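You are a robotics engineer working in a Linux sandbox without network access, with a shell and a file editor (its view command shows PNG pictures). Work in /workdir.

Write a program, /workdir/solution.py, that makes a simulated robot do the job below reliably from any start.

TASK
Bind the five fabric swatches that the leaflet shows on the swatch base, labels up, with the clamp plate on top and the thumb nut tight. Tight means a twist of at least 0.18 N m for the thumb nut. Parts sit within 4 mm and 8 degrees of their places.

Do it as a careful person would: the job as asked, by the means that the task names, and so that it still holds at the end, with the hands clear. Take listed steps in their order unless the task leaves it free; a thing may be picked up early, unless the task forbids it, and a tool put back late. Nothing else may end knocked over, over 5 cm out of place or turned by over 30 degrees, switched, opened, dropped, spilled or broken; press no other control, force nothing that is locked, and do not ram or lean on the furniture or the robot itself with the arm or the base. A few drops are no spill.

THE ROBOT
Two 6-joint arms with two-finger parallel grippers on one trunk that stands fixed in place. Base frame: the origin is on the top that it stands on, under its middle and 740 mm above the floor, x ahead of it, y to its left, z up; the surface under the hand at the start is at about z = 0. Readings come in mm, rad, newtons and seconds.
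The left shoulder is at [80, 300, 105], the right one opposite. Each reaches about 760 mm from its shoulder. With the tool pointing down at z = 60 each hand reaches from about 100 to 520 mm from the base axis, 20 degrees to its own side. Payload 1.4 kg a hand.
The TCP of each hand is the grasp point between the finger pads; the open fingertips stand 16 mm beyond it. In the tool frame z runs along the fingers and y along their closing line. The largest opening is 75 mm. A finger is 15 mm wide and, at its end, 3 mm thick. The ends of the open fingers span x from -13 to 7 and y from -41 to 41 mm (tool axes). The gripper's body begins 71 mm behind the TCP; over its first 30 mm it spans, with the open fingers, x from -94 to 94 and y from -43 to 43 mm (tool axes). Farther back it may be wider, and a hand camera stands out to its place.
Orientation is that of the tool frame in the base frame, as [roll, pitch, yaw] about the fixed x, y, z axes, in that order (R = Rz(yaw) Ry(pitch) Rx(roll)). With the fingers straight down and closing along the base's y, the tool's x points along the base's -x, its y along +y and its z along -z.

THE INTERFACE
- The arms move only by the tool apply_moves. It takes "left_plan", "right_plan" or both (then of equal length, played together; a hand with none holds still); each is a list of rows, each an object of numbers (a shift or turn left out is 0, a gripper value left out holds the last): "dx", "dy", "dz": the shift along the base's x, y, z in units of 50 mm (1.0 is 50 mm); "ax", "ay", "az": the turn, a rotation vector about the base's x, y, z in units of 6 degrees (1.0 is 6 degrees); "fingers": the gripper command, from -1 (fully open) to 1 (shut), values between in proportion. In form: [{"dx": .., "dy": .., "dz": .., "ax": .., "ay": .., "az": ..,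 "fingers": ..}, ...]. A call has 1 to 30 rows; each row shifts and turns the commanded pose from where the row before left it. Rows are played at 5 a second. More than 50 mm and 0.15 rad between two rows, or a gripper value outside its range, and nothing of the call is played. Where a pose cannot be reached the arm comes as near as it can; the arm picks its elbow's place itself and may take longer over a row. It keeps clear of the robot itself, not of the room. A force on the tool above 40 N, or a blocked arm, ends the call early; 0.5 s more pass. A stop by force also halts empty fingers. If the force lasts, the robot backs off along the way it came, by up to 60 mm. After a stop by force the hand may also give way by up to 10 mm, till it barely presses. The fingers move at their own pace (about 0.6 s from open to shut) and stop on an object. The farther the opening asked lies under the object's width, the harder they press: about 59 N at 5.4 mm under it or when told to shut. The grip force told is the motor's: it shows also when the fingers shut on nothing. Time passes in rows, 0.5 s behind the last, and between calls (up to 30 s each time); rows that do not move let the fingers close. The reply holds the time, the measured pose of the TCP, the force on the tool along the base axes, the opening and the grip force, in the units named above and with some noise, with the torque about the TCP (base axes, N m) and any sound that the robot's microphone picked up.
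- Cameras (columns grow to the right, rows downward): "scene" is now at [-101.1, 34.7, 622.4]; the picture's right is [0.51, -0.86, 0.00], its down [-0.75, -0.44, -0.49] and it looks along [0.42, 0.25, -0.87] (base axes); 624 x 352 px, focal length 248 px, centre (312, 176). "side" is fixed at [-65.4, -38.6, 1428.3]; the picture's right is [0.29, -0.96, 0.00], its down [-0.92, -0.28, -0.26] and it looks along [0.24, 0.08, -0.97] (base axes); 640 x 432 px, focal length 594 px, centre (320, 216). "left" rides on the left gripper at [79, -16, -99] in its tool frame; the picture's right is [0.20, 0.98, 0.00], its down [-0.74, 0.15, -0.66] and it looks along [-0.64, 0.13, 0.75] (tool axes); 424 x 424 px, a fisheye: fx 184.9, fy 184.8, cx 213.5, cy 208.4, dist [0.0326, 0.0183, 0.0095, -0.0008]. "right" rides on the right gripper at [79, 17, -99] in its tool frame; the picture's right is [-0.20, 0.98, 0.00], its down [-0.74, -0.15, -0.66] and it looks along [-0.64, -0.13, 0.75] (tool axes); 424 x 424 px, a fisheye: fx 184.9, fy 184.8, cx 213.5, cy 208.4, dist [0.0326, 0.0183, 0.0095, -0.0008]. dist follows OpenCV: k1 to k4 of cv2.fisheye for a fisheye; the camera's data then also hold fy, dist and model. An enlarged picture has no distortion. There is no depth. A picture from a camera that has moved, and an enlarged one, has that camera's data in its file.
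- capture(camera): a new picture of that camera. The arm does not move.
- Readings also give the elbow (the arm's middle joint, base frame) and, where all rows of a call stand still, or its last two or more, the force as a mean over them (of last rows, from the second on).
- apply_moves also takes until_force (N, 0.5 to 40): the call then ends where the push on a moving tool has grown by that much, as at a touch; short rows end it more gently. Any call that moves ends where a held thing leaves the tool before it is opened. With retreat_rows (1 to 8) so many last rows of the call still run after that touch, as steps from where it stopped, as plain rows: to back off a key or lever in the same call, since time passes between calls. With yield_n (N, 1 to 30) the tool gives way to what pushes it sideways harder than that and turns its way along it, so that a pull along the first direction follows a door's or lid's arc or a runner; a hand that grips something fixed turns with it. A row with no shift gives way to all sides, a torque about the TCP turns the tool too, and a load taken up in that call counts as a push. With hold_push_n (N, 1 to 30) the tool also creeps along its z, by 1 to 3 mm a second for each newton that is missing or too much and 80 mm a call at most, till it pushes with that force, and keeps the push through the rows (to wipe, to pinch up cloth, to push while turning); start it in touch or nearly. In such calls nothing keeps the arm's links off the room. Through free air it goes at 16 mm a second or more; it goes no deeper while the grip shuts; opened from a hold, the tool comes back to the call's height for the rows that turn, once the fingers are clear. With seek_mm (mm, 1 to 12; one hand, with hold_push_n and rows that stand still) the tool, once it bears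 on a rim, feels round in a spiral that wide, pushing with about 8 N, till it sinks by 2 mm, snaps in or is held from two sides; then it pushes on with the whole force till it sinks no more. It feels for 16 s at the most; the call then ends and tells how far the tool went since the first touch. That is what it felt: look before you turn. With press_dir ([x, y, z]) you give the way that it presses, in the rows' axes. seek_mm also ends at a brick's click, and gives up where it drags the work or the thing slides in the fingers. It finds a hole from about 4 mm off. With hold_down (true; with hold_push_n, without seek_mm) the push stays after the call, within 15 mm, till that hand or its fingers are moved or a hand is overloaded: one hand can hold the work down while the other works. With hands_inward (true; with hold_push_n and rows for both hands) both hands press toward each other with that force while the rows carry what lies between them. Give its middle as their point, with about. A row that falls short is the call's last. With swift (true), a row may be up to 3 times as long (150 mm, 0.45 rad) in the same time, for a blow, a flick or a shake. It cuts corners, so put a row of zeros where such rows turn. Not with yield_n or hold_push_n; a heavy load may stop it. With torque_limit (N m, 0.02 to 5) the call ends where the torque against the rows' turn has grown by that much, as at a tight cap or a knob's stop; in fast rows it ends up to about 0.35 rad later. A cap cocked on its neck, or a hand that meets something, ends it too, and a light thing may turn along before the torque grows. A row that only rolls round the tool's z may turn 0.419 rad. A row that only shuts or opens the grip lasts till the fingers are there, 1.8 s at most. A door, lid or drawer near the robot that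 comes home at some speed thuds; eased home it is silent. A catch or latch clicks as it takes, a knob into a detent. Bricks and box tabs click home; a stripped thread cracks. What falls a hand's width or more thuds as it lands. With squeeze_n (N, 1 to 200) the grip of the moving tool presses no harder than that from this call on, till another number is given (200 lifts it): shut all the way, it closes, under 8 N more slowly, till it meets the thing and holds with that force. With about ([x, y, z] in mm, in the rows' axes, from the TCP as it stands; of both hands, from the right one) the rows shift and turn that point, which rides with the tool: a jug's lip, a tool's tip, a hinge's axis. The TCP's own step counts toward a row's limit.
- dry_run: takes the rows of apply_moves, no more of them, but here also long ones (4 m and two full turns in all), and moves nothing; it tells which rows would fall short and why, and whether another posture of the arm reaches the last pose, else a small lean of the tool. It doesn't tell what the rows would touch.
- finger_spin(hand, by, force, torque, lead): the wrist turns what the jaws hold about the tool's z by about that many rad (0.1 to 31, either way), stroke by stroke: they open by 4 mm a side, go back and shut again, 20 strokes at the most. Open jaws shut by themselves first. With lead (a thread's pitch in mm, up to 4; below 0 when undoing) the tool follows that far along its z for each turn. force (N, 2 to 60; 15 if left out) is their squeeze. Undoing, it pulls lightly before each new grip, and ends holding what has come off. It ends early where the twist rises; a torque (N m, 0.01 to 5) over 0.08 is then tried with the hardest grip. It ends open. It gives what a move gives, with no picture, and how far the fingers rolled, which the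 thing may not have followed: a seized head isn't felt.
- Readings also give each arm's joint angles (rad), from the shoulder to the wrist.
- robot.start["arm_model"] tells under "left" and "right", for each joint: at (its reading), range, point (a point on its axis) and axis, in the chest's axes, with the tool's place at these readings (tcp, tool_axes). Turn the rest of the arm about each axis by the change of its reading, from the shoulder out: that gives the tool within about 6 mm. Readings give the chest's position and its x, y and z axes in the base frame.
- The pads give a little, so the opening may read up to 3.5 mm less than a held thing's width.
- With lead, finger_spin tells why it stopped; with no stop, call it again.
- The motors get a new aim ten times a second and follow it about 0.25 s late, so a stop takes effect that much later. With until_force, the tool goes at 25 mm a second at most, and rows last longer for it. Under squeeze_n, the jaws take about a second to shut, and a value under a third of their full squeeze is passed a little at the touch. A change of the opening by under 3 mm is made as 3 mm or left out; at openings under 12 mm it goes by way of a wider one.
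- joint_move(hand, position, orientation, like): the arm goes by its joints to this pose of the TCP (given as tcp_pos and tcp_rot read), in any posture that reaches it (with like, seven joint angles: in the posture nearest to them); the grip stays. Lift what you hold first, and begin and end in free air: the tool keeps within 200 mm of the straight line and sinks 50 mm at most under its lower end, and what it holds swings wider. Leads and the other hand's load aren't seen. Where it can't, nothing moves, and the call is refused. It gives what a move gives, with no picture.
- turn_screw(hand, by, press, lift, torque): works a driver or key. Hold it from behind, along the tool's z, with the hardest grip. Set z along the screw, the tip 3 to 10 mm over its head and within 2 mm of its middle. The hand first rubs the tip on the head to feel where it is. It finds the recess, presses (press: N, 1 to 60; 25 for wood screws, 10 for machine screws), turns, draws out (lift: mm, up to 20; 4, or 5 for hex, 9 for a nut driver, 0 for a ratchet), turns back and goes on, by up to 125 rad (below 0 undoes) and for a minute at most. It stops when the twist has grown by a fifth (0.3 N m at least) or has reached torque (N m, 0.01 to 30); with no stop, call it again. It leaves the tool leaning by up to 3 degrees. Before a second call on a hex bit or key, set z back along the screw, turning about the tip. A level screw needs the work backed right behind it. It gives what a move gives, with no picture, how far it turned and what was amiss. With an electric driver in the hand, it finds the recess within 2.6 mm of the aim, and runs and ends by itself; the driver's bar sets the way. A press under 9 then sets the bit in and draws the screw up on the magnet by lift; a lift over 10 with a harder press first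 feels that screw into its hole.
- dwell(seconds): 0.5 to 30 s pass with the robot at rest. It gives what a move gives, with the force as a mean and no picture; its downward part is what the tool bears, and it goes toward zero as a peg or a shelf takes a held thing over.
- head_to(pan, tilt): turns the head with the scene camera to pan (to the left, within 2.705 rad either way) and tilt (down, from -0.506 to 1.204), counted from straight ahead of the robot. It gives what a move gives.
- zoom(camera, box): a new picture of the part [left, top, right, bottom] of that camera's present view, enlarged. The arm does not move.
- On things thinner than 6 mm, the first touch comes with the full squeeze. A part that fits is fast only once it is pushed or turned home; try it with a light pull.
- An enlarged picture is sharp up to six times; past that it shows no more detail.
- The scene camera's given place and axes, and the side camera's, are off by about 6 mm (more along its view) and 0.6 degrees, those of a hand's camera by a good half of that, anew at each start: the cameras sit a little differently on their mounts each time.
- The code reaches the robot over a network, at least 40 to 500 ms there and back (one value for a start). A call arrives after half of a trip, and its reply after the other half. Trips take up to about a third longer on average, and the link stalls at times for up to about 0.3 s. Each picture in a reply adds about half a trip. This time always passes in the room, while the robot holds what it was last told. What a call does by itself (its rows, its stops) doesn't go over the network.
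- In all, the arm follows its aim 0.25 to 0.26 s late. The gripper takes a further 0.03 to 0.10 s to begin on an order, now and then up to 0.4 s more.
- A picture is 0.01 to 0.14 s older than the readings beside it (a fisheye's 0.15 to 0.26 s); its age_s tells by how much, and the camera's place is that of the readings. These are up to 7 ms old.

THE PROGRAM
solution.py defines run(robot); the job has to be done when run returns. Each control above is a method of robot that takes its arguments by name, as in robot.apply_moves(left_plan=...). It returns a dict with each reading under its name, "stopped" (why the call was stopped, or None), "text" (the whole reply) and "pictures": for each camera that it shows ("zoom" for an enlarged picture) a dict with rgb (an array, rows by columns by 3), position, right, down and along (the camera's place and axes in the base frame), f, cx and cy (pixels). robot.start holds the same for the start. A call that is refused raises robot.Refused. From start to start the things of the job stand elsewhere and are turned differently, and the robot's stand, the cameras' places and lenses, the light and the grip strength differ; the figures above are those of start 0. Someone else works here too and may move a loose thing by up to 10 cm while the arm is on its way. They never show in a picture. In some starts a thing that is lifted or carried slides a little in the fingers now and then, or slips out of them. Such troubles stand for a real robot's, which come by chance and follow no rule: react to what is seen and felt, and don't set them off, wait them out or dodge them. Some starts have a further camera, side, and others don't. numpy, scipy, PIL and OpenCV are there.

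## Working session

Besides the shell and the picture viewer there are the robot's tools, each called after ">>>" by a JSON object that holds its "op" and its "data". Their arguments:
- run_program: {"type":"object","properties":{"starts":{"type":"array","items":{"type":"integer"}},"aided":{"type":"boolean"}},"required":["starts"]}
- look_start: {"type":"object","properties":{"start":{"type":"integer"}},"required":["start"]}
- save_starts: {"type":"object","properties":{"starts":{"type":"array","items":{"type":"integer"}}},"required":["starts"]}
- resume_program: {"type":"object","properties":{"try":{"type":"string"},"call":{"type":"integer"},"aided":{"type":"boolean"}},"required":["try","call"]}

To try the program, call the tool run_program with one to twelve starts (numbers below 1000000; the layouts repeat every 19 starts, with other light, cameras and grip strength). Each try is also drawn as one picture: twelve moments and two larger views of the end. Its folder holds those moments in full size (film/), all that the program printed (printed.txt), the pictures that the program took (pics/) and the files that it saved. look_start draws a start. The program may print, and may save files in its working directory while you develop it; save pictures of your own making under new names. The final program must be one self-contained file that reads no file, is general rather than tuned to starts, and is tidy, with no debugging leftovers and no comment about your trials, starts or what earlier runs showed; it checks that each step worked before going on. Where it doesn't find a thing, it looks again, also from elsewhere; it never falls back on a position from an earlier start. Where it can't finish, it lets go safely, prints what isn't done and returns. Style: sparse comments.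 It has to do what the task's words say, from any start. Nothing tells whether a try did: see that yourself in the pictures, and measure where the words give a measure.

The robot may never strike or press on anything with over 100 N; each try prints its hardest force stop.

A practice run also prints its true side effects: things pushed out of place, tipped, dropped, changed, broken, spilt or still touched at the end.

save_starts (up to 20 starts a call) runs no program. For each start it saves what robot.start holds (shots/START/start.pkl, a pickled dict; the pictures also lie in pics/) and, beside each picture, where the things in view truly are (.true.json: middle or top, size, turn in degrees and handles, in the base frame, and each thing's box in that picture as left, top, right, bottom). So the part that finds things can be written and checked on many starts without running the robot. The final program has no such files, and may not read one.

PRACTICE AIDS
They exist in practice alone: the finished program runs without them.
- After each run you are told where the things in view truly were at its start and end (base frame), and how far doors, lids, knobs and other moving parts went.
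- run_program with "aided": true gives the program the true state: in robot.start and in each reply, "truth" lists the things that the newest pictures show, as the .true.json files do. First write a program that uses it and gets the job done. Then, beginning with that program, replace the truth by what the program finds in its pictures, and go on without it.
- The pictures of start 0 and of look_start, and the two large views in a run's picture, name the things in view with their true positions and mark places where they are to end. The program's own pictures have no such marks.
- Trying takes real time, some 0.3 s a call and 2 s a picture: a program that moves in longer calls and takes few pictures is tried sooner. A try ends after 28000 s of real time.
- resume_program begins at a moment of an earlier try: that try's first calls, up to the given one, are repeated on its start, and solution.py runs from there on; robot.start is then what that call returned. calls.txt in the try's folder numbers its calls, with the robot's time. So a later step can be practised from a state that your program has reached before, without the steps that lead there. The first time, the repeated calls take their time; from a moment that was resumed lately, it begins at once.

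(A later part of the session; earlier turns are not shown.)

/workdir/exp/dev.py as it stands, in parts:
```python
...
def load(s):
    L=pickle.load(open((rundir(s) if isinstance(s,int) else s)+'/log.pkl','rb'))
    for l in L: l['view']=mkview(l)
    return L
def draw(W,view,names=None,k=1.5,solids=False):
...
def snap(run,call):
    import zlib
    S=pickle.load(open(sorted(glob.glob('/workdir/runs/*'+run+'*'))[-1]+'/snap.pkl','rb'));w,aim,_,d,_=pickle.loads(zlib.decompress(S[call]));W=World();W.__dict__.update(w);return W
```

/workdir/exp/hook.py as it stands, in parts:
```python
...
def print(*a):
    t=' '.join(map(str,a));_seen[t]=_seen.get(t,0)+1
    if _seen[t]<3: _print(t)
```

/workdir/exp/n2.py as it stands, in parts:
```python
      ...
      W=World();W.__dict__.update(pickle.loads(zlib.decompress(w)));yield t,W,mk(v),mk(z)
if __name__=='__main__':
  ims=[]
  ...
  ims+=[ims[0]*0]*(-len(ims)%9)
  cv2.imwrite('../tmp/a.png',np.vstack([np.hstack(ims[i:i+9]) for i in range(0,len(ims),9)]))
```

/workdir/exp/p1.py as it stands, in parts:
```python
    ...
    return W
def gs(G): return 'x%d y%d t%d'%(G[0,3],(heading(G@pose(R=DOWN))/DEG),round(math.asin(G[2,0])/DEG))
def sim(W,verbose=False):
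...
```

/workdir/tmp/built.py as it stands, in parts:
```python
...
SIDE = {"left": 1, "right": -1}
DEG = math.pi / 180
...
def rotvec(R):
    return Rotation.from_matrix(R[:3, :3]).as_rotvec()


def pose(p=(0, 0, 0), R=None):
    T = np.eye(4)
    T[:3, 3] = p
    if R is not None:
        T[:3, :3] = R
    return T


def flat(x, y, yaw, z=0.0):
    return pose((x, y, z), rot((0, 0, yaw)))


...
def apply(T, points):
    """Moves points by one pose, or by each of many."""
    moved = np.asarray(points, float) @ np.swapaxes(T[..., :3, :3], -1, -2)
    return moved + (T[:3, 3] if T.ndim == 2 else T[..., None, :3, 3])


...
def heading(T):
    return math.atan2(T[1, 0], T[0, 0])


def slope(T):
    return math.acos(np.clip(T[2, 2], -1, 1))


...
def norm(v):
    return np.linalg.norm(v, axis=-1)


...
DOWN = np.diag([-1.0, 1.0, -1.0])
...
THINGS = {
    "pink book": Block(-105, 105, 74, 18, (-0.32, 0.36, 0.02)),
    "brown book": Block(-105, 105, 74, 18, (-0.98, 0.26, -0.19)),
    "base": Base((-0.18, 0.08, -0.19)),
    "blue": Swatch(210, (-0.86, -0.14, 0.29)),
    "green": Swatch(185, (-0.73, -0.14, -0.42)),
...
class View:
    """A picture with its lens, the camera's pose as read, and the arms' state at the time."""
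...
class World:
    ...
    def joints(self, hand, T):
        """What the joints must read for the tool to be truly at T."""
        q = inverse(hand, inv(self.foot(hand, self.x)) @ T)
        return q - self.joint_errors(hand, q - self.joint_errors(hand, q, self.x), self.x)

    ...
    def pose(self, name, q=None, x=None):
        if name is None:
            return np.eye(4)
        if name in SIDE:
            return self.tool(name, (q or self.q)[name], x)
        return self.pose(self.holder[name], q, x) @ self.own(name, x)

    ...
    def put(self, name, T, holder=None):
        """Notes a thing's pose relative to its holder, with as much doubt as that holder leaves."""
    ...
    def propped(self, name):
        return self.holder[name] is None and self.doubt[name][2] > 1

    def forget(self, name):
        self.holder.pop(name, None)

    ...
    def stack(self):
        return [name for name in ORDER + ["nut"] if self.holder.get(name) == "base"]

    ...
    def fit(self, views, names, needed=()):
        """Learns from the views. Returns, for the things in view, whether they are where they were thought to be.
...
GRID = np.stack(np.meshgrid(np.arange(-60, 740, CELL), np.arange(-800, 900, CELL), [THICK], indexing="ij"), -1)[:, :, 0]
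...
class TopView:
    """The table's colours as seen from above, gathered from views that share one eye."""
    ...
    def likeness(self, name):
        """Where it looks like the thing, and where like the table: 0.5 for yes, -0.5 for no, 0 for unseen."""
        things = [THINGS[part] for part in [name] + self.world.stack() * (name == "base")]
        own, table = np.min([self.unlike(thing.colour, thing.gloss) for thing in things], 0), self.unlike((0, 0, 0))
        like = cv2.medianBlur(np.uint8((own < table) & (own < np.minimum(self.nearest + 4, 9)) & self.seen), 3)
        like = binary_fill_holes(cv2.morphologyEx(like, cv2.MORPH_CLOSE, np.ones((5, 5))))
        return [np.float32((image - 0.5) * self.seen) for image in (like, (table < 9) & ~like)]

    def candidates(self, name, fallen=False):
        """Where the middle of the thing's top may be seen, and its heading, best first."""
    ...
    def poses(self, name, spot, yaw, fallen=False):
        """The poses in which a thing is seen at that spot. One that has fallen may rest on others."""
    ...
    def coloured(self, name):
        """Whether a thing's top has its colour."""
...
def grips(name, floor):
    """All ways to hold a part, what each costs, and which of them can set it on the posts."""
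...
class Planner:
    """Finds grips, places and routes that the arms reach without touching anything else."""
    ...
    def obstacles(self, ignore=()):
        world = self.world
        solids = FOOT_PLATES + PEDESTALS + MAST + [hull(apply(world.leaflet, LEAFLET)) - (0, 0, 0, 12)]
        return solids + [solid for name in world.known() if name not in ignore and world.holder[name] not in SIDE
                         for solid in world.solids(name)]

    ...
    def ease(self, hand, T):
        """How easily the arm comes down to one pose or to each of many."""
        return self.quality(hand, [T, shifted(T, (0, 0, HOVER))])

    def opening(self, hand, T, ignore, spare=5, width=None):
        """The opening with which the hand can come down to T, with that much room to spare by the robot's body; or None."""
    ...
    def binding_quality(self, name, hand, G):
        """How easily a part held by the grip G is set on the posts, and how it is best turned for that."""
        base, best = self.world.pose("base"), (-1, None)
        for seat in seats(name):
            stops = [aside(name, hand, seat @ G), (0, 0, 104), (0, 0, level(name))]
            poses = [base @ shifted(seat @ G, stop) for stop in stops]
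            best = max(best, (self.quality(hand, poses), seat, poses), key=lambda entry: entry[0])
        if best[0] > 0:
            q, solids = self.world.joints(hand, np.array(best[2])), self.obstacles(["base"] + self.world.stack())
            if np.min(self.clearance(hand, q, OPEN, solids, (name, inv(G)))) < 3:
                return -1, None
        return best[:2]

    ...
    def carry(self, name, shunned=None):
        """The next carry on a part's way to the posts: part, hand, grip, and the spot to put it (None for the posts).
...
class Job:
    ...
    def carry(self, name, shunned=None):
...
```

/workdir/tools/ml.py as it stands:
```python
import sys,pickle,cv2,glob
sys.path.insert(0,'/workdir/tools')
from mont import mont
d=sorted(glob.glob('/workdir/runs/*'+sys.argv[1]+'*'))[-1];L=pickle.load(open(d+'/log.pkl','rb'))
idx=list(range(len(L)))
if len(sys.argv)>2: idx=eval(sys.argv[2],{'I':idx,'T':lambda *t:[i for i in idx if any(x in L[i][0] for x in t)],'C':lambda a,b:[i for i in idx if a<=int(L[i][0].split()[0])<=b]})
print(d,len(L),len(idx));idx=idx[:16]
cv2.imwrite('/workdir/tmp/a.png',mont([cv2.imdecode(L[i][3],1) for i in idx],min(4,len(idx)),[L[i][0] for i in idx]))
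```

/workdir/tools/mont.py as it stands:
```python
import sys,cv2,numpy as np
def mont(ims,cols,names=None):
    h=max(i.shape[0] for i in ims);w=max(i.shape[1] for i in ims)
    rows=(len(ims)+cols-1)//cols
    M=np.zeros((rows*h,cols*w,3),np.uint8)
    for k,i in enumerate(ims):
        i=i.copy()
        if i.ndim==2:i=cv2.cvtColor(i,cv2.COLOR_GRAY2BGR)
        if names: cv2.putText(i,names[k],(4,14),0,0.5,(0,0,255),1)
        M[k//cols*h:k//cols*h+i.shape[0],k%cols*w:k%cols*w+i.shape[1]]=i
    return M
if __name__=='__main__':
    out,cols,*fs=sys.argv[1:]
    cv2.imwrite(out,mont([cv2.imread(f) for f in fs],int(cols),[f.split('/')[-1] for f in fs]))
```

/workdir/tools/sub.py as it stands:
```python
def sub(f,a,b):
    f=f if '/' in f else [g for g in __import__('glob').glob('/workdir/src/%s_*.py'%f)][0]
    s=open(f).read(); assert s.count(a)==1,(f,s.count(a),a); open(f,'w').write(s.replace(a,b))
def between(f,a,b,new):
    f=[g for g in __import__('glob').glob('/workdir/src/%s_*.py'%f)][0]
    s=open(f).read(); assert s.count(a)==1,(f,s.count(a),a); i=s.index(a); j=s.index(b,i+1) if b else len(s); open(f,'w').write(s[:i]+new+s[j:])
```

>>> {"op": "run_program", "data": {"starts": [38,40,41,43,44,46,47,49,51,53,54,56]}}

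```text
start 38: the program ran to its end; ended at 214 s after 199 calls; force stops 0; side effects: none; picture: runs/044_start38/film.png
truly, at the start (base frame, mm): swatch base middle [400.0, 224.0, 44.0], turned -89.0 degrees; blue swatch middle [400.0, -116.0, 5.0], turned -95.0 degrees; green swatch middle [366.0, 333.0, 5.0], turned 92.0 degrees; orange swatch middle [348.0, 511.0, 5.0], turned -89.0 degrees; brown swatch middle [304.0, 94.0, 5.0], turned 64.0 degrees; cream swatch middle [372.0, 436.0, 5.0], turned 86.0 degrees; clamp plate middle [200.0, -188.0, 5.0], turned -13.0 degrees; thumb nut middle [90.0, 135.0, 7.0], turned 74.0 degrees; pink catalogue middle [404.0, -355.0, 9.0], turned -93.0 degrees; leaflet middle [650.0, 277.0, 133.0], turned -90.0 degrees; purple swatch middle [354.0, -20.0, 5.0], turned 90.0 degrees; grey swatch middle [354.0, 600.0, 5.0], turned 90.0 degrees
truly, at the end (base frame, mm): swatch base middle [320.0, 213.0, 44.0], turned -97.0 degrees; blue swatch middle [328.0, 212.0, 23.0], turned -97.0 degrees; green swatch middle [361.0, 136.0, 27.0], turned 20.0 degrees; orange swatch middle [348.0, 511.0, 5.0], turned -89.0 degrees; brown swatch middle [304.0, 94.0, 5.0], turned 64.0 degrees; cream swatch middle [372.0, 436.0, 5.0], turned 86.0 degrees; clamp plate middle [200.0, -188.0, 5.0], turned -13.0 degrees; thumb nut middle [90.0, 135.0, 7.0], turned 74.0 degrees; grey swatch middle [354.0, 600.0, 5.0], turned 90.0 degrees; pink catalogue middle [404.0, -355.0, 9.0], turned -93.0 degrees; brown catalogue middle [414.0, 755.0, 9.0], turned -86.0 degrees
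T the green part has been moved
T there is no place for the green part
T there is no place for the green part
{'green': 1} todo ['green', 'orange', 'brown', 'cream', 'plate', 'nut']
END 1 calls 199 pecks 1 0 real 229 MB 285

start 40: the program ran to its end; ended at 1149 s after 1020 calls; force stops 0; side effects: none; picture: runs/044_start40/film.png
truly, at the start (base frame, mm): swatch base middle [360.0, 34.0, 44.0], turned -93.0 degrees; blue swatch middle [389.0, -299.0, 5.0], turned -93.0 degrees; green swatch middle [275.0, 149.0, 5.0], turned -91.0 degrees; orange swatch middle [405.0, 357.0, 5.0], turned -95.0 degrees; brown swatch middle [363.0, -74.0, 5.0], turned -83.0 degrees; cream swatch middle [279.0, 253.0, 5.0], turned -86.0 degrees; clamp plate middle [104.0, -116.0, 5.0], turned 144.0 degrees; thumb nut middle [166.0, -332.0, 7.0], turned -179.0 degrees; purple swatch middle [354.0, -170.0, 5.0], turned 90.0 degrees; grey swatch middle [354.0, 450.0, 5.0], turned 90.0 degrees; pink catalogue middle [404.0, -505.0, 9.0], turned -93.0 degrees; brown catalogue middle [414.0, 605.0, 9.0], turned -86.0 degrees; leaflet middle [634.0, -22.0, 133.0], turned -81.0 degrees
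truly, at the end (base frame, mm): swatch base middle [242.0, 50.0, 44.0], turned -93.0 degrees; blue swatch middle [250.0, 49.0, 23.0], turned -92.0 degrees; green swatch middle [262.0, 49.0, 33.0], turned -93.0 degrees; orange swatch middle [275.0, 48.0, 43.0], turned -93.0 degrees; brown swatch middle [287.0, 48.0, 53.0], turned -92.0 degrees; cream swatch middle [299.0, 48.0, 63.0], turned -93.0 degrees; clamp plate middle [320.0, 46.0, 73.0], turned 88.0 degrees; thumb nut middle [334.0, 46.0, 90.0], turned -22.0 degrees; grey swatch middle [354.0, 450.0, 5.0], turned 90.0 degrees; pink catalogue middle [404.0, -505.0, 9.0], turned -93.0 degrees; brown catalogue middle [414.0, 605.0, 9.0], turned -86.0 degrees
T the green part has been moved
T stopped in row 7 (right hand): the held thing left the tool; the comma
T no hand can take the nut part or push it free
T no hand can take the nut part or push it free
T the nut part has been moved
T the nut part has been moved
T there is no room round the nut part
T there is no room round the nut part
{'brown': 1, 'plate': 1, 'nut': 2} todo []
END 7 calls 1020 pecks 9 4 real 1077 MB 362

start 41: the program ran to its end; ended at 795 s after 650 calls; force stops 0; side effects: none; picture: runs/044_start41/film.png
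truly, at the start (base frame, mm): swatch base middle [399.0, 81.0, 44.0], turned -84.0 degrees; blue swatch middle [343.0, -194.0, 5.0], turned -91.0 degrees; green swatch middle [239.0, 209.0, 5.0], turned -74.0 degrees; orange swatch middle [387.0, 424.0, 5.0], turned -92.0 degrees; brown swatch middle [459.0, 200.0, 5.0], turned -101.0 degrees; cream swatch middle [385.0, 326.0, 5.0], turned -84.0 degrees; clamp plate middle [207.0, -334.0, 5.0], turned -70.0 degrees; thumb nut middle [494.0, -174.0, 7.0], turned -40.0 degrees; pink catalogue middle [404.0, -455.0, 9.0], turned -93.0 degrees; purple swatch middle [354.0, -120.0, 5.0], turned 90.0 degrees; grey swatch middle [354.0, 500.0, 5.0], turned 90.0 degrees; leaflet middle [656.0, 140.0, 133.0], turned -92.0 degrees; brown catalogue middle [414.0, 655.0, 9.0], turned -86.0 degrees
truly, at the end (base frame, mm): swatch base middle [280.0, 83.0, 44.0], turned -83.0 degrees; blue swatch middle [288.0, 84.0, 23.0], turned -83.0 degrees; green swatch middle [300.0, 85.0, 33.0], turned -83.0 degrees; orange swatch middle [313.0, 87.0, 43.0], turned -83.0 degrees; brown swatch middle [324.0, 89.0, 53.0], turned -84.0 degrees; cream swatch middle [338.0, 90.0, 63.0], turned -84.0 degrees; clamp plate middle [358.0, 93.0, 73.0], turned 97.0 degrees; thumb nut middle [372.0, 94.0, 90.0], turned -133.0 degrees; grey swatch middle [354.0, 500.0, 5.0], turned 90.0 degrees; pink catalogue middle [404.0, -455.0, 9.0], turned -93.0 degrees; brown catalogue middle [414.0, 655.0, 9.0], turned -86.0 degrees
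{'orange': 1, 'nut': 2} todo []
END 7 calls 650 pecks 9 3 real 708 MB 285

start 43: the program ran to its end; ended at 119 s after 104 calls; force stops 0; side effects: none; picture: runs/044_start43/film.png
truly, at the start (base frame, mm): swatch base middle [301.0, 189.0, 44.0], turned -89.0 degrees; blue swatch middle [420.0, -140.0, 5.0], turned -78.0 degrees; green swatch middle [364.0, 339.0, 5.0], turned 84.0 degrees; orange swatch middle [392.0, 505.0, 5.0], turned -80.0 degrees; brown swatch middle [103.0, 59.0, 5.0], turned 171.0 degrees; cream swatch middle [354.0, 420.0, 5.0], turned -90.0 degrees; clamp plate middle [241.0, -265.0, 5.0], turned 154.0 degrees; thumb nut middle [198.0, -178.0, 7.0], turned -86.0 degrees; pink catalogue middle [404.0, -355.0, 9.0], turned -93.0 degrees; leaflet middle [620.0, 222.0, 133.0], turned -99.0 degrees; purple swatch middle [354.0, -20.0, 5.0], turned 90.0 degrees; grey swatch middle [354.0, 600.0, 5.0], turned 90.0 degrees
truly, at the end (base frame, mm): swatch base middle [301.0, 189.0, 44.0], turned -89.0 degrees; blue swatch middle [298.0, 244.0, 19.0], turned -89.0 degrees; green swatch middle [364.0, 339.0, 5.0], turned 84.0 degrees; orange swatch middle [392.0, 505.0, 5.0], turned -80.0 degrees; brown swatch middle [103.0, 59.0, 5.0], turned 171.0 degrees; cream swatch middle [354.0, 420.0, 5.0], turned -90.0 degrees; clamp plate middle [241.0, -265.0, 5.0], turned 154.0 degrees; thumb nut middle [198.0, -178.0, 7.0], turned -86.0 degrees; grey swatch middle [354.0, 600.0, 5.0], turned 90.0 degrees; pink catalogue middle [404.0, -355.0, 9.0], turned -93.0 degrees; brown catalogue middle [414.0, 755.0, 9.0], turned -86.0 degrees
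T stopped in row 10 (right hand): the held thing left the tool; the comm
T no hand can take the blue part or push it free
T there is no place for the blue part
T there is no place for the blue part
{'blue': 1} todo ['blue', 'green', 'orange', 'brown', 'cream', 'plate', 'nut']
END 0 calls 104 pecks 0 0 real 160 MB 285

start 44: the program ran to its end; ended at 192 s after 194 calls; force stops 0; side effects: none; picture: runs/044_start44/film.png
truly, at the start (base frame, mm): swatch base middle [319.0, 173.0, 44.0], turned -87.0 degrees; blue swatch middle [481.0, -251.0, 5.0], turned -92.0 degrees; green swatch middle [385.0, 286.0, 5.0], turned -98.0 degrees; orange swatch middle [245.0, 473.0, 5.0], turned -91.0 degrees; brown swatch middle [255.0, 15.0, 5.0], turned 95.0 degrees; cream swatch middle [425.0, 396.0, 5.0], turned -97.0 degrees; clamp plate middle [447.0, -43.0, 5.0], turned -54.0 degrees; thumb nut middle [420.0, -125.0, 7.0], turned 9.0 degrees; pink catalogue middle [354.0, -405.0, 9.0], turned -93.0 degrees; leaflet middle [613.0, 146.0, 133.0], turned -89.0 degrees; purple swatch middle [304.0, -70.0, 5.0], turned 90.0 degrees; grey swatch middle [304.0, 550.0, 5.0], turned 90.0 degrees; brown catalogue middle [364.0, 705.0, 9.0], turned -86.0 degrees
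truly, at the end (base frame, mm): swatch base middle [319.0, 173.0, 44.0], turned -87.0 degrees; blue swatch middle [326.0, 172.0, 23.0], turned -87.0 degrees; green swatch middle [362.0, 240.0, 17.0], turned -91.0 degrees; orange swatch middle [245.0, 473.0, 5.0], turned -91.0 degrees; brown swatch middle [255.0, 15.0, 5.0], turned 95.0 degrees; cream swatch middle [425.0, 396.0, 5.0], turned -97.0 degrees; clamp plate middle [447.0, -43.0, 5.0], turned -54.0 degrees; thumb nut middle [420.0, -125.0, 7.0], turned 9.0 degrees; grey swatch middle [304.0, 550.0, 5.0], turned 90.0 degrees; pink catalogue middle [354.0, -405.0, 9.0], turned -93.0 degrees; brown catalogue middle [364.0, 705.0, 9.0], turned -86.0 degrees
T there is no place for the green part
T there is no place for the green part
{'green': 1} todo ['green', 'orange', 'brown', 'cream', 'plate', 'nut']
END 1 calls 194 pecks 1 1 real 212 MB 284

start 46: the program ran to its end; ended at 376 s after 415 calls; force stops 0; side effects: none; picture: runs/044_start46/film.png
truly, at the start (base frame, mm): swatch base middle [359.0, 145.0, 44.0], turned -80.0 degrees; blue swatch middle [332.0, -166.0, 5.0], turned -94.0 degrees; green swatch middle [292.0, 272.0, 5.0], turned 94.0 degrees; orange swatch middle [255.0, 356.0, 5.0], turned -91.0 degrees; brown swatch middle [315.0, 6.0, 5.0], turned -91.0 degrees; cream swatch middle [413.0, 371.0, 5.0], turned 84.0 degrees; clamp plate middle [278.0, -265.0, 5.0], turned 138.0 degrees; thumb nut middle [108.0, -155.0, 7.0], turned -58.0 degrees; pink catalogue middle [354.0, -405.0, 9.0], turned -93.0 degrees; leaflet middle [616.0, 153.0, 133.0], turned -88.0 degrees; purple swatch middle [304.0, -70.0, 5.0], turned 90.0 degrees; grey swatch middle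 [304.0, 550.0, 5.0], turned 90.0 degrees; brown catalogue middle [364.0, 705.0, 9.0], turned -86.0 degrees
truly, at the end (base frame, mm): swatch base middle [318.0, 142.0, 44.0], turned -79.0 degrees; blue swatch middle [325.0, 143.0, 23.0], turned -79.0 degrees; green swatch middle [338.0, 146.0, 33.0], turned -79.0 degrees; orange swatch middle [351.0, 149.0, 43.0], turned -79.0 degrees; brown swatch middle [341.0, 97.0, 25.0], turned -79.0 degrees; cream swatch middle [413.0, 371.0, 5.0], turned 84.0 degrees; clamp plate middle [278.0, -265.0, 5.0], turned 138.0 degrees; thumb nut middle [108.0, -155.0, 7.0], turned -58.0 degrees; grey swatch middle [304.0, 550.0, 5.0], turned 90.0 degrees; pink catalogue middle [354.0, -405.0, 9.0], turned -93.0 degrees; brown catalogue middle [364.0, 705.0, 9.0], turned -86.0 degrees
T the orange part has been moved
T there is no place for the brown part
T there is no place for the brown part
{'green': 1, 'orange': 1, 'brown': 1} todo ['brown', 'cream', 'plate', 'nut']
END 3 calls 415 pecks 3 1 real 365 MB 287

start 47: the program ran to its end; ended at 878 s after 906 calls; force stops 0; side effects: none; picture: runs/044_start47/film.png
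truly, at the start (base frame, mm): swatch base middle [343.0, -131.0, 44.0], turned -90.0 degrees; blue swatch middle [350.0, -417.0, 5.0], turned -91.0 degrees; green swatch middle [178.0, 39.0, 5.0], turned 9.0 degrees; orange swatch middle [343.0, 217.0, 5.0], turned -87.0 degrees; brown swatch middle [421.0, -240.0, 5.0], turned -90.0 degrees; cream swatch middle [374.0, 70.0, 5.0], turned -15.0 degrees; clamp plate middle [612.0, -404.0, 5.0], turned 50.0 degrees; thumb nut middle [121.0, -372.0, 7.0], turned -153.0 degrees; grey swatch middle [354.0, 300.0, 5.0], turned 90.0 degrees; purple swatch middle [354.0, -320.0, 5.0], turned 90.0 degrees; brown catalogue middle [414.0, 455.0, 9.0], turned -86.0 degrees; leaflet middle [632.0, -27.0, 133.0], turned -97.0 degrees; pink catalogue middle [404.0, -655.0, 9.0], turned -93.0 degrees
truly, at the end (base frame, mm): swatch base middle [310.0, -131.0, 44.0], turned -90.0 degrees; blue swatch middle [317.0, -132.0, 23.0], turned -90.0 degrees; green swatch middle [330.0, -132.0, 33.0], turned -90.0 degrees; orange swatch middle [343.0, -131.0, 43.0], turned -90.0 degrees; brown swatch middle [356.0, -131.0, 53.0], turned -90.0 degrees; cream swatch middle [368.0, -131.0, 63.0], turned -91.0 degrees; clamp plate middle [388.0, -131.0, 73.0], turned 90.0 degrees; thumb nut middle [382.0, -215.0, 7.0], turned 84.0 degrees; brown catalogue middle [414.0, 455.0, 9.0], turned -86.0 degrees; grey swatch middle [354.0, 300.0, 5.0], turned 90.0 degrees; pink catalogue middle [404.0, -655.0, 9.0], turned -93.0 degrees; purple swatch middle [354.0, -320.0, 5.0], turned 90.0 degrees
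T there is no place for the nut part
T there is no place for the nut part
{'orange': 1, 'plate': 1, 'nut': 1} todo ['nut']
END 6 calls 906 pecks 8 19 real 897 MB 285

start 49: the program ran to its end; ended at 436 s after 303 calls; force stops 0; side effects: none; picture: runs/044_start49/film.png
truly, at the start (base frame, mm): swatch base middle [370.0, 115.0, 44.0], turned -91.0 degrees; blue swatch middle [510.0, -254.0, 5.0], turned -63.0 degrees; green swatch middle [270.0, 222.0, 5.0], turned -82.0 degrees; orange swatch middle [353.0, 417.0, 5.0], turned -88.0 degrees; brown swatch middle [356.0, -20.0, 5.0], turned -99.0 degrees; cream swatch middle [410.0, 331.0, 5.0], turned -90.0 degrees; clamp plate middle [334.0, -308.0, 5.0], turned -32.0 degrees; thumb nut middle [232.0, -228.0, 7.0], turned -37.0 degrees; pink catalogue middle [404.0, -455.0, 9.0], turned -93.0 degrees; purple swatch middle [354.0, -120.0, 5.0], turned 90.0 degrees; grey swatch middle [354.0, 500.0, 5.0], turned 90.0 degrees; leaflet middle [634.0, 84.0, 133.0], turned -96.0 degrees; brown catalogue middle [414.0, 655.0, 9.0], turned -86.0 degrees
truly, at the end (base frame, mm): swatch base middle [302.0, 116.0, 44.0], turned -86.0 degrees; blue swatch middle [310.0, 116.0, 23.0], turned -86.0 degrees; green swatch middle [323.0, 118.0, 33.0], turned -87.0 degrees; orange swatch middle [335.0, 118.0, 43.0], turned -87.0 degrees; brown swatch middle [405.0, 65.0, 18.0], turned -87.0 degrees; cream swatch middle [410.0, 331.0, 5.0], turned -90.0 degrees; clamp plate middle [334.0, -308.0, 5.0], turned -32.0 degrees; thumb nut middle [232.0, -228.0, 7.0], turned -37.0 degrees; grey swatch middle [354.0, 500.0, 5.0], turned 90.0 degrees; pink catalogue middle [404.0, -455.0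, 9.0], turned -93.0 degrees; brown catalogue middle [414.0, 655.0, 9.0], turned -86.0 degrees
T the brown part has been moved
T there is no place for the brown part
T there is no place for the brown part
{'brown': 1} todo ['brown', 'cream', 'plate', 'nut']
END 3 calls 303 pecks 3 1 real 369 MB 285

start 51: the program ran to its end; ended at 1505 s after 1328 calls; force stops 0; side effects: none; picture: runs/044_start51/film.png
truly, at the start (base frame, mm): swatch base middle [364.0, 106.0, 44.0], turned -74.0 degrees; blue swatch middle [366.0, -199.0, 5.0], turned -94.0 degrees; green swatch middle [284.0, 248.0, 5.0], turned 90.0 degrees; orange swatch middle [365.0, 406.0, 5.0], turned -89.0 degrees; brown swatch middle [348.0, -37.0, 5.0], turned 98.0 degrees; cream swatch middle [486.0, 270.0, 5.0], turned -69.0 degrees; clamp plate middle [339.0, -296.0, 5.0], turned 121.0 degrees; thumb nut middle [188.0, -45.0, 7.0], turned -137.0 degrees; pink catalogue middle [404.0, -455.0, 9.0], turned -93.0 degrees; purple swatch middle [354.0, -120.0, 5.0], turned 90.0 degrees; grey swatch middle [354.0, 500.0, 5.0], turned 90.0 degrees; leaflet middle [619.0, -31.0, 133.0], turned -89.0 degrees; brown catalogue middle [414.0, 655.0, 9.0], turned -86.0 degrees
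truly, at the end (base frame, mm): swatch base middle [311.0, 110.0, 44.0], turned -70.0 degrees; blue swatch middle [318.0, 112.0, 23.0], turned -70.0 degrees; green swatch middle [330.0, 117.0, 33.0], turned -70.0 degrees; orange swatch middle [342.0, 122.0, 43.0], turned -70.0 degrees; brown swatch middle [354.0, 125.0, 53.0], turned -69.0 degrees; cream swatch middle [366.0, 130.0, 63.0], turned -69.0 degrees; clamp plate middle [320.0, 86.0, 72.0], turned -119.0 degrees; thumb nut middle [188.0, -45.0, 7.0], turned -137.0 degrees; grey swatch middle [354.0, 500.0, 5.0], turned 90.0 degrees; pink catalogue middle [404.0, -455.0, 9.0], turned -93.0 degrees; brown catalogue middle [414.0, 655.0, 9.0], turned -86.0 degrees
T the plate part has been moved
T no hand can take the plate part or push it free
T the plate part has been moved
T the plate part is not where it was
T the plate part is not where it was
T no hand can take the plate part or push it free
T the hand does not get round the plate part
T the hand does not get round the plate part
T the grip missed the plate part
T there is no room round the plate part
T the grip missed the plate part
T there is no room round the plate part
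{'green': 1, 'orange': 1, 'plate': 1} todo ['plate', 'nut']
END 5 calls 1328 pecks 6 8 real 1201 MB 363

start 53: the program ran to its end; ended at 849 s after 777 calls; force stops 0; side effects: none; picture: runs/044_start53/film.png
truly, at the start (base frame, mm): swatch base middle [353.0, 191.0, 44.0], turned -81.0 degrees; blue swatch middle [390.0, -181.0, 5.0], turned -86.0 degrees; green swatch middle [334.0, 326.0, 5.0], turned -82.0 degrees; orange swatch middle [504.0, 483.0, 5.0], turned 87.0 degrees; brown swatch middle [213.0, 32.0, 5.0], turned -114.0 degrees; cream swatch middle [194.0, 470.0, 5.0], turned -100.0 degrees; clamp plate middle [555.0, -185.0, 5.0], turned 102.0 degrees; thumb nut middle [93.0, -21.0, 7.0], turned 175.0 degrees; pink catalogue middle [354.0, -405.0, 9.0], turned -93.0 degrees; leaflet middle [605.0, 189.0, 133.0], turned -90.0 degrees; purple swatch middle [304.0, -70.0, 5.0], turned 90.0 degrees; grey swatch middle [304.0, 550.0, 5.0], turned 90.0 degrees; brown catalogue middle [364.0, 705.0, 9.0], turned -86.0 degrees
truly, at the end (base frame, mm): swatch base middle [336.0, 190.0, 44.0], turned -81.0 degrees; blue swatch middle [344.0, 192.0, 23.0], turned -81.0 degrees; green swatch middle [355.0, 193.0, 33.0], turned -80.0 degrees; orange swatch middle [368.0, 196.0, 43.0], turned -81.0 degrees; brown swatch middle [380.0, 198.0, 53.0], turned -81.0 degrees; cream swatch middle [392.0, 200.0, 63.0], turned -82.0 degrees; clamp plate middle [413.0, 203.0, 73.0], turned -82.0 degrees; thumb nut middle [427.0, 205.0, 90.0], turned 91.0 degrees; grey swatch middle [304.0, 550.0, 5.0], turned 90.0 degrees; pink catalogue middle [354.0, -405.0, 9.0], turned -93.0 degrees; brown catalogue middle [364.0, 705.0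, 9.0], turned -86.0 degrees
T the cream part is not where it was
{'blue': 1, 'cream': 1, 'plate': 1} todo []
END 7 calls 777 pecks 8 18 real 859 MB 285

start 54: the program ran to its end; ended at 861 s after 711 calls; force stops 0; side effects: none; picture: runs/044_start54/film.png
truly, at the start (base frame, mm): swatch base middle [389.0, -130.0, 44.0], turned -106.0 degrees; blue swatch middle [152.0, -548.0, 5.0], turned -142.0 degrees; green swatch middle [365.0, 24.0, 5.0], turned 97.0 degrees; orange swatch middle [437.0, 209.0, 5.0], turned -81.0 degrees; brown swatch middle [174.0, -212.0, 5.0], turned 25.0 degrees; cream swatch middle [275.0, 132.0, 5.0], turned -98.0 degrees; clamp plate middle [592.0, -387.0, 5.0], turned 71.0 degrees; thumb nut middle [331.0, -477.0, 7.0], turned -162.0 degrees; grey swatch middle [354.0, 300.0, 5.0], turned 90.0 degrees; purple swatch middle [354.0, -320.0, 5.0], turned 90.0 degrees; brown catalogue middle [414.0, 455.0, 9.0], turned -86.0 degrees; leaflet middle [658.0, -52.0, 133.0], turned -87.0 degrees; pink catalogue middle [404.0, -655.0, 9.0], turned -93.0 degrees
truly, at the end (base frame, mm): swatch base middle [313.0, -117.0, 44.0], turned -113.0 degrees; blue swatch middle [320.0, -120.0, 23.0], turned -114.0 degrees; green swatch middle [332.0, -125.0, 33.0], turned -113.0 degrees; orange swatch middle [343.0, -129.0, 43.0], turned -114.0 degrees; brown swatch middle [353.0, -135.0, 53.0], turned -113.0 degrees; cream swatch middle [366.0, -140.0, 63.0], turned -113.0 degrees; clamp plate middle [383.0, -148.0, 73.0], turned 67.0 degrees; thumb nut middle [398.0, -154.0, 90.0], turned 100.0 degrees; brown catalogue middle [414.0, 455.0, 9.0], turned -86.0 degrees; purple swatch middle [354.0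, -320.0, 5.0], turned 90.0 degrees; pink catalogue middle [404.0, -655.0, 9.0], turned -93.0 degrees; grey swatch middle [354.0, 300.0, 5.0], turned 90.0 degrees
T the orange part is not where it was
{'green': 1, 'orange': 1} todo []
END 7 calls 711 pecks 11 17 real 781 MB 284

start 56: the program ran to its end; ended at 932 s after 717 calls; force stops 0; side effects: none; picture: runs/044_start56/film.png
truly, at the start (base frame, mm): swatch base middle [282.0, 145.0, 44.0], turned -82.0 degrees; blue swatch middle [466.0, -196.0, 5.0], turned 93.0 degrees; green swatch middle [279.0, 294.0, 5.0], turned 91.0 degrees; orange swatch middle [428.0, 459.0, 5.0], turned 89.0 degrees; brown swatch middle [345.0, 20.0, 5.0], turned -98.0 degrees; cream swatch middle [275.0, 407.0, 5.0], turned -89.0 degrees; clamp plate middle [38.0, -121.0, 5.0], turned -26.0 degrees; thumb nut middle [310.0, -243.0, 7.0], turned 82.0 degrees; pink catalogue middle [354.0, -405.0, 9.0], turned -93.0 degrees; leaflet middle [552.0, 135.0, 133.0], turned -88.0 degrees; purple swatch middle [304.0, -70.0, 5.0], turned 90.0 degrees; grey swatch middle [304.0, 550.0, 5.0], turned 90.0 degrees; brown catalogue middle [364.0, 705.0, 9.0], turned -86.0 degrees
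truly, at the end (base frame, mm): swatch base middle [283.0, 145.0, 44.0], turned -82.0 degrees; blue swatch middle [290.0, 146.0, 23.0], turned -81.0 degrees; green swatch middle [303.0, 148.0, 33.0], turned -82.0 degrees; orange swatch middle [315.0, 149.0, 43.0], turned -82.0 degrees; brown swatch middle [327.0, 152.0, 53.0], turned -82.0 degrees; cream swatch middle [339.0, 154.0, 63.0], turned -81.0 degrees; clamp plate middle [360.0, 157.0, 73.0], turned 99.0 degrees; thumb nut middle [374.0, 159.0, 90.0], turned -21.0 degrees; grey swatch middle [304.0, 550.0, 5.0], turned 90.0 degrees; pink catalogue middle [354.0, -405.0, 9.0], turned -93.0 degrees; brown catalogue middle [364.0, 705.0, 9.0], turned -86.0 degrees
T the blue part is not where it was
{'green': 1, 'orange': 1, 'brown': 1, 'cream': 1, 'nut': 1} todo []
END 7 calls 717 pecks 10 4 real 800 MB 285
```

```bash
cd /workdir; for s in 38 43 44 46 47 49; do echo "--- $s"; grep -v " dry " runs/044_start$s/events.txt | grep -B4 -A1 -m1 "no place" | cut -c1-200; done; grep -n "step" runs/044_start44/events.txt | tail -3; tail -22 runs/044_start44/events.txt | cut -c1-200
```

```text
--- 38
--- 43
--- 44
--- 46
--- 47
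--- 49
69: 182  178.3 == step
72: 185  180.3 == step
75: 188  182.2 == step
 171  170.5 dry ++
 172  170.5 recover
 173  172.4 == step
 174  172.4 dry ++
 175  172.4 recover
 176  174.4 == step
 177  174.4 dry ++
 178  174.4 recover
 179  176.4 == step
 180  176.4 dry ++
 181  176.4 recover
 182  178.3 == step
 183  178.3 dry ++
 184  178.3 recover
 185  180.3 == step
 186  180.3 dry ++
 187  180.3 recover
 188  182.2 == step
 189  182.2 dry ++
 190  182.2 recover
 191  184.1 recover
 193  190.3 recover
```

```bash
cd /workdir/exp; export OMP_NUM_THREADS=1; cat > p3.py <<'E'
from dev import *
import zlib
def gs(G): return 'x%d y%d t%d'%(G[0,3],(heading(G@pose(R=DOWN))/DEG),round(math.asin(G[2,0])/DEG))
def last(run):
    S=pickle.load(open(sorted(glob.glob('/workdir/runs/*'+run+'*'))[-1]+'/snap.pkl','rb'));return snap(run,max(S))
if __name__=='__main__':
  for s,n in ((38,'green'),(43,'blue'),(44,'green'),(46,'brown'),(47,'nut'),(49,'brown')):
    W=last('044_start%d'%s);P=Planner(W,lambda h,q:True);T=W.pose(n)
    print(s,n,W.holder[n],T[:3,3],'rv',rotvec(flat(0,0,-heading(T))@T)/DEG,'propped',W.propped(n),'base',W.pose('base')[:2,3])
    t=time.time()
    try: r=P.carry(n,None);print('  ',r[0],r[1],gs(r[2]),None if r[3] is None else r[3][:2,3])
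    except Failed as e: print('  FAIL',repr(e))
    print('   %.1fs'%(time.time()-t),[ (h,gs(g)) for h in SIDE for g in grips(n,3.5)[0] if P.ease(h,T@g)>0 and P.opening(h,T@g,[n],0)][:12])
E
python3 p3.py; grep -v "== step\|recover" ../runs/044_start44/events.txt | tail -22 | cut -c1-220
```

```text
38 green None [345.08 206.82  32.51] rv [ 3.69  8.57 -0.28] propped True base [423.12 202.06]
  FAIL Failed('there is no place for the green part')
   0.6s [('left', 'x15 y0 t0'), ('left', 'x12 y0 t-12'), ('left', 'x10 y0 t-24'), ('left', 'x8 y0 t-35'), ('left', 'x8 y180 t35'), ('left', 'x-5 y0 t0'), ('left', 'x-7 y0 t-12'), ('left', 'x-9 y0 t-24'), ('left', 'x-11 y0 t-35'), ('left', 'x-9 y180 t24'), ('left', 'x-11 y180 t35'), ('left', 'x45 y0 t0')]
43 blue None [388.2  241.11   7.7 ] rv [30.89 -2.75  0.76] propped True base [393.38 189.18]
  FAIL Failed('there is no place for the blue part')
   0.5s [('left', 'x170 y180 t0'), ('left', 'x172 y180 t-12'), ('left', 'x167 y180 t12')]
44 green None [432.44 244.56  10.22] rv [20.04  0.1  -0.02] propped True base [406.64 184.42]
  FAIL Failed('there is no place for the green part')
   0.5s [('left', 'x-2 y180 t-12'), ('left', 'x0 y180 t-24'), ('left', 'x1 y180 t-35'), ('left', 'x95 y180 t0'), ('left', 'x97 y180 t-12'), ('left', 'x92 y180 t12'), ('left', 'x99 y180 t-24'), ('left', 'x101 y180 t-35'), ('left', 'x145 y180 t0'), ('left', 'x147 y180 t-12'), ('left', 'x142 y180 t12'), ('left', 'x149 y180 t-24')]
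46 brown None [380.93 106.8   33.13] rv [-53.77  -1.47  -0.74] propped True base [411.85 158.82]
  FAIL Failed('there is no place for the brown part')
   0.5s [('right', 'x15 y180 t0'), ('right', 'x17 y180 t-12'), ('right', 'x12 y180 t12'), ('right', 'x19 y180 t-24'), ('right', 'x21 y180 t-35'), ('right', 'x-5 y180 t0'), ('right', 'x-2 y180 t-12'), ('right', 'x0 y180 t-24'), ('right', 'x1 y180 t-35'), ('right', 'x45 y180 t0'), ('right', 'x47 y180 t-12'), ('right', 'x42 y180 t12')]
47 nut None [ 400.34 -135.96   79.7 ] rv [ 0.08 -0.02  0.  ] propped True base [ 397.67 -131.33]
  FAIL Failed('there is no place for the nut part')
   1.8s [('left', 'x0 y-120 t33'), ('right', 'x0 y80 t18'), ('right', 'x1 y80 t33'), ('right', 'x-1 y80 t33'), ('right', 'x0 y100 t18'), ('right', 'x-1 y100 t33'), ('right', 'x1 y100 t14'), ('right', 'x1 y100 t33'), ('right', 'x0 y119 t14'), ('right', 'x0 y119 t33'), ('right', 'x2 y140 t-18'), ('right', 'x4 y140 t-33')]
49 brown None [440.52  65.24  26.46] rv [-34.2   -4.47  -1.38] propped True base [390.81 111.82]
  FAIL Failed('there is no place for the brown part')
   0.5s [('left', 'x21 y180 t-35'), ('left', 'x1 y180 t-35'), ('left', 'x51 y180 t-35'), ('left', 'x101 y180 t-35'), ('right', 'x17 y180 t-12'), ('right', 'x19 y180 t-24'), ('right', 'x21 y180 t-35'), ('right', 'x-2 y180 t-12'), ('right', 'x0 y180 t-24'), ('right', 'x1 y180 t-35'), ('right', 'x45 y180 t0'), ('right', 'x47 y180 t-12')]
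 148  145.6 dry +
 148  145.6 take green left (17.3,-0.0,17.8|-0.0)
 149  147.4   route left 4 [[388.0, 183.0, 120.0], [389.0, 214.0, 126.0], [410.0, 257.0, 126.0], [434.0, 285.0, 73.0]]
 151  151.0   study left bas blu gre cre | lost brown book
 153  153.0   inspect ['green'] True
 158  157.5  round [-0.94  0.08 -0.12] F [-0.2, -0.4, 2.5] trim [ 2.93  0.26 -1.35]
 159  159.2  fingers 0 -> 55.1 56.6
 160  161.4 sight green left
 161  163.0  DROP green (421.2,246.3,102.8|177.4)
 161  163.0  FAIL forced drop
 162  164.2  lose green
 162  164.2 search
 164  165.8  study left bas blu ora cre pla gre | lost brown book propped green (432.4,244.6,10.2|179.8) slope 20
 165  165.8 dry ++
 168  168.6 dry ++
 171  170.5 dry ++
 174  172.4 dry ++
 177  174.4 dry ++
 180  176.4 dry ++
 183  178.3 dry ++
 186  180.3 dry ++
 189  182.2 dry ++
```

```bash
cd /workdir; python3 - <<'E'
import sys;sys.path.insert(0,'tools')
from sub import *
sub('f','''            q, solids = self.world.joints(hand, np.array(best[2])), self.obstacles(["base"] + self.world.stack())''','''            q, solids = self.world.joints(hand, np.array(best[2])), self.obstacles(["base", name] + self.world.stack())''')
E
grep -v "== step\|recover\| dry" runs/044_start47/events.txt | tail -8 | cut -c1-220; echo;  grep -v "== step\|recover\| dry\|route\|inspect" runs/044_start51/events.txt | grep -A62 "DROP plate" | cut -c1-170 | sed 's/| lost brown book//'; python3 tools/ml.py 044_start47 'I[-2:]'; cp tmp/a.png tmp/b.png
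```

```text
 887  831.8  round [ 0.52 -0.45  0.15] F [-0.6, -1.4, 2.4] trim [ 3.29  2.09 -0.57]
 888  833.2  fingers 0 -> 24.5 54.1
 889  835.4 sight nut right
 890  839.0  DROP nut (376.6,-129.5,119.8|101.3)
 890  839.0  FAIL forced drop
 891  840.2  lose nut
 892  841.4 search
 894  843.0  study right bas gre ora pur bro cre pla nut | lost pink book propped nut (400.3,-136.0,79.7|-179.9) slope 0

 723  665.7  DROP plate (330.6,94.3,132.2|161.5)
 723  665.7  FAIL forced drop
 724  666.9  lose plate
 724  666.9 search
 726  668.5   confirm plate 3 False
 726  668.5  study left gre ora pur cre bas  plate
 735  676.9   confirm plate 3 False
 735  676.9  study scene gre bas blu gre ora pur cre nut pB pla 
 735  676.9 take plate left (-9.5,0.0,18.0|-0.0)
 738  688.9   study left gre pla 
 741  691.2    doubt ['plate']
 741  691.2    confirm plate 3 False
 741  691.2   study left gre pla 
 741  691.2   FAIL the plate part has been moved
 743  695.9 push plate
 743  695.9  lose plate
 743  695.9  FAIL no hand can take the plate part or push it free
 744  697.8 search
 746  700.2   doubt ['grey']
 746  700.2  study left gre pla 
 746  700.2 take plate left (12.7,0.0,17.8|180.0)
 749  706.9   study left gre pla 
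 752  709.1    doubt ['plate']
 752  709.1   study left gre pla 
 752  709.1   FAIL the plate part has been moved
 754  713.8 take plate left (-11.3,0.0,17.1|180.0)
 757  717.7    doubt ['plate']
 757  717.7   study left pla 
 757  717.7   FAIL the plate part has been moved
 758  719.9 take plate left (-9.5,0.0,18.0|-0.0)
 763  728.6   study left gre pla 
 766  730.9    doubt ['plate']
 766  730.9   study left gre pla 
 766  730.9   FAIL the plate part has been moved
 768  735.2 take plate left (10.5,0.0,17.8|180.0)
 771  741.4    doubt ['plate']
 771  741.4   study left gre pla 
 771  741.4   FAIL the plate part has been moved
 772  743.8 take plate left (10.5,0.0,17.8|180.0)
 777  750.8    doubt ['plate']
 777  750.8   study left  
 778  750.8   FAIL the plate part is not where it was
 779  753.5 search
 781  754.9  study left pla 
 781  754.9 take plate left (-11.3,0.0,17.1|180.0)
 784  759.9   study left pla 
 787  762.1    doubt ['plate']
 787  762.1   study left  
 787  762.1   FAIL the plate part is not where it was
 789  766.7 search
 791  769.0  study left   plate
 800  775.1  study scene gre bas blu gre ora pur cre nut pB pla 
 800  775.1 take plate left (-11.3,0.0,17.4|-0.0)
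 803  786.9   study left gre pla 
 806  789.2    doubt ['plate']
 806  789.2   study left gre pla 
 806  789.2   FAIL the plate part has been moved
 808  793.7 push plate
 808  793.7  lose plate
 808  793.7  FAIL no hand can take the plate part or push it free
 809  795.5 search
 811  798.2  study left pla 
 811  798.2 take plate left (-9.5,0.0,18.0|-0.0)
/workdir/runs/044_start47 68 2
```

View /workdir/tmp/b.png

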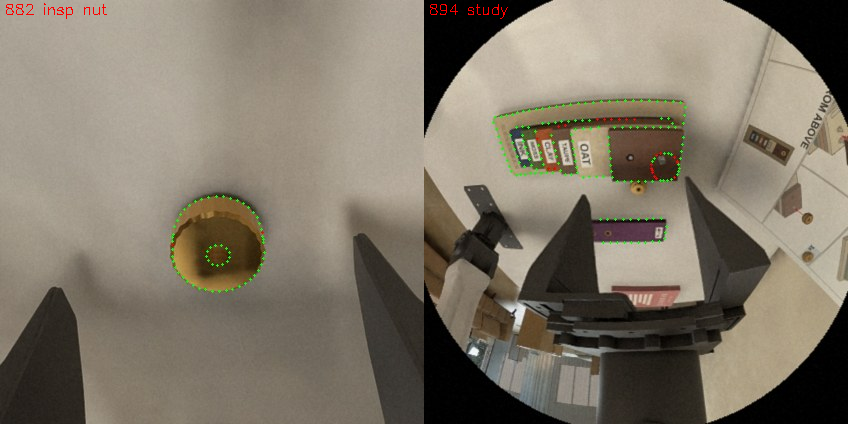

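```bash
cd /workdir; python3 tools/ml.py 044_start51 'C(726,726)+C(735,735)[2:4]+C(738,741)[:2]'; python3 -c "
import cv2;a=cv2.imread('tmp/a.png');cv2.imwrite('tmp/a.png',cv2.resize(a,None,fx=1400/a.shape[1],fy=1400/a.shape[1],interpolation=cv2.INTER_AREA))"
```

```text
/workdir/runs/044_start51 241 6
```

View /workdir/tmp/a.png

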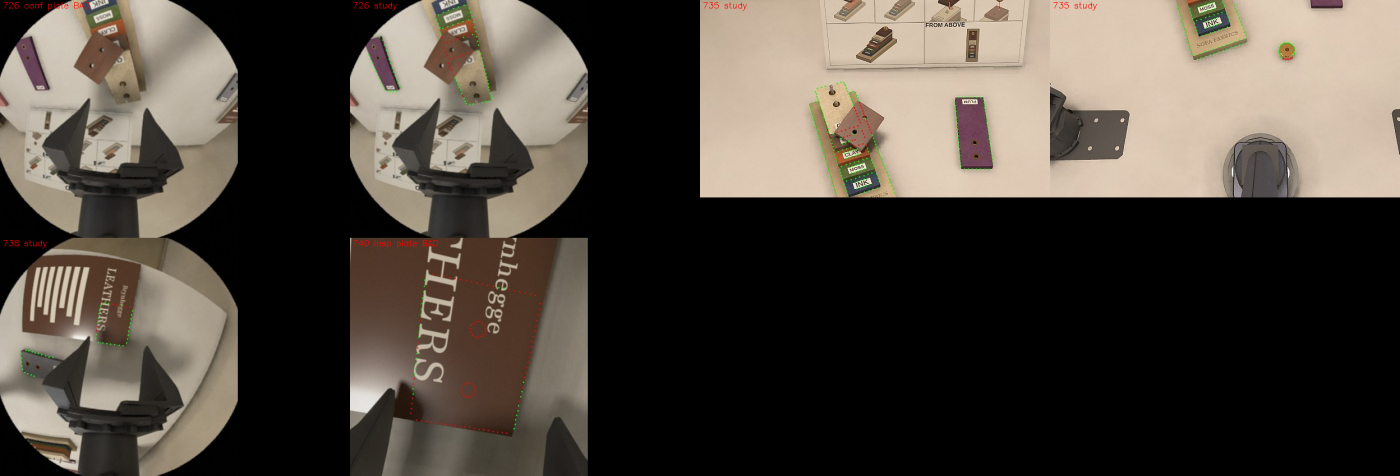

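```bash
cd /workdir; ls runs/044_start51/pics | sort -n | grep png | awk -F_ '$1>700 && $1<800' | tr '\n' ' '; sed -n 722,737p runs/044_start51/calls.txt; cat runs/044_start51/pics/$(ls runs/044_start51/pics | sort -n | grep 'left.json' | tail -1)
```

```text
704_right.png 706_zoom.png 715_right.png 761_left.png 764_zoom.png 775_left.png 779_scene.png 780_zoom.png 781_zoom.png 782_zoom.png 783_zoom.png 784_zoom.png 785_zoom.png 788_left.png 790_zoom.png 791_left.png 796_left.png 799_left.png 722 660.0 s apply_moves
723 665.7 s apply_moves
724 666.9 s dwell
725 668.5 s apply_moves
726 668.6 s capture
727 675.8 s apply_moves
728 676.9 s head_to
729 677.0 s capture
730 677.2 s zoom
731 677.3 s zoom
732 677.5 s zoom
733 677.7 s zoom
734 677.9 s zoom
735 678.1 s zoom
736 682.7 s apply_moves
737 688.9 s apply_moves
{"position": [460.8, 606.5, 193.3], "right": [0.9514, 0.2436, 0.1882], "down": [0.224, -0.9673, 0.1198], "along": [0.2112, -0.0718, -0.9748], "f": 184.9, "cx": 213.5, "cy": 208.4, "fy": 184.8, "dist": [0.0326, 0.0183, 0.0095, -0.0008], "model": "fisheye", "age_s": 0.22}
```

```bash
cd /workdir/exp; export OMP_NUM_THREADS=1; cat >> dev.py <<'E'
def jobsnap(run,call):
    import zlib
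    S=pickle.load(open(sorted(glob.glob('/workdir/runs/*'+run+'*'))[-1]+'/snap.pkl','rb'));return pickle.loads(zlib.decompress(S[call]))[3]
def pic(run,name):
    import json
    f=sorted(glob.glob('/workdir/runs/*'+run+'*'))[-1]+'/pics/'+name;d=json.load(open(f+'.json'));d['rgb']=cv2.imread(f+'.png')[:,:,::-1].copy();return d
def mk(d):
    v=View.__new__(View);v.__dict__.update(d);v.smooth=cv2.GaussianBlur(v.rgb.astype(np.float32),(0,0),0.7);v.tensor=None;return v
def P3(T): return '(%.1f,%.1f,%.1f|%.0f s%.0f)'%(*T[:3,3],heading(T)/DEG,slope(T)/DEG)
E
cat > d6.py <<'E'
from dev import *
W=snap('044_start51',724);v=View('left',pic('044_start51','775_left'),W.q,W.width);W.q=dict(v.q);print(W.fit([v],THINGS))
tv=TopView(W,[v]);m=tv.likeness('plate');ims=[]
print(P3(jobsnap('044_start51',724)['fallen']['plate']))
for spot,yaw in tv.candidates('plate',True):
    print('cand',spot,yaw/DEG)
    for T in tv.poses('plate',spot,yaw,True):
        b=W.x.copy(),W.P.copy();W.put('plate',T);ims.append(draw(W,v,['plate'],2)[0:400,100:500]);r=W.fit([v],['plate'],['plate']);print(P3(T),apply(T,THINGS['plate'].middle),r,P3(W.pose('plate')),tv.coloured('plate'));W.x,W.P=b;W.forget('plate')
s=np.s_[60:230,240:380]
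top=np.hstack([np.dstack([m[0][s]+.5]*3)*255,np.clip(tv.colours[s]*(100,300,300)+(200,128,128),0,255)]).astype(np.uint8)
top=cv2.resize(top,(int(400*top.shape[1]/top.shape[0]),400),interpolation=0)
cv2.imwrite('../tmp/a.png',np.hstack([top]+ims[:3]))
i,j=np.unravel_index(norm(GRID[...,:2]-(310,60)).argmin(),GRID.shape[:2]);print(tv.colours[i-2:i+3,j-2:j+3].mean((0,1)))
E
python3 d6.py
```

```text
{'green': True, 'orange': True, 'purple': True, 'brown': False, 'cream': True, 'base': True}
(369.2,121.9,109.3|173 s2)
cand [363.  55.  10.] 55.0
(332.5,59.7,40.2|41 s57) [343.87  64.23  50.21] {'plate': False} (332.5,59.7,40.2|41 s57) True
cand [324.  79.  10.] 55.0
(300.8,77.2,58.1|57 s22) [306.79  88.51  67.43] {'plate': False} (300.8,77.2,58.1|57 s22) True
[-0.8   0.29 -0.18]
```

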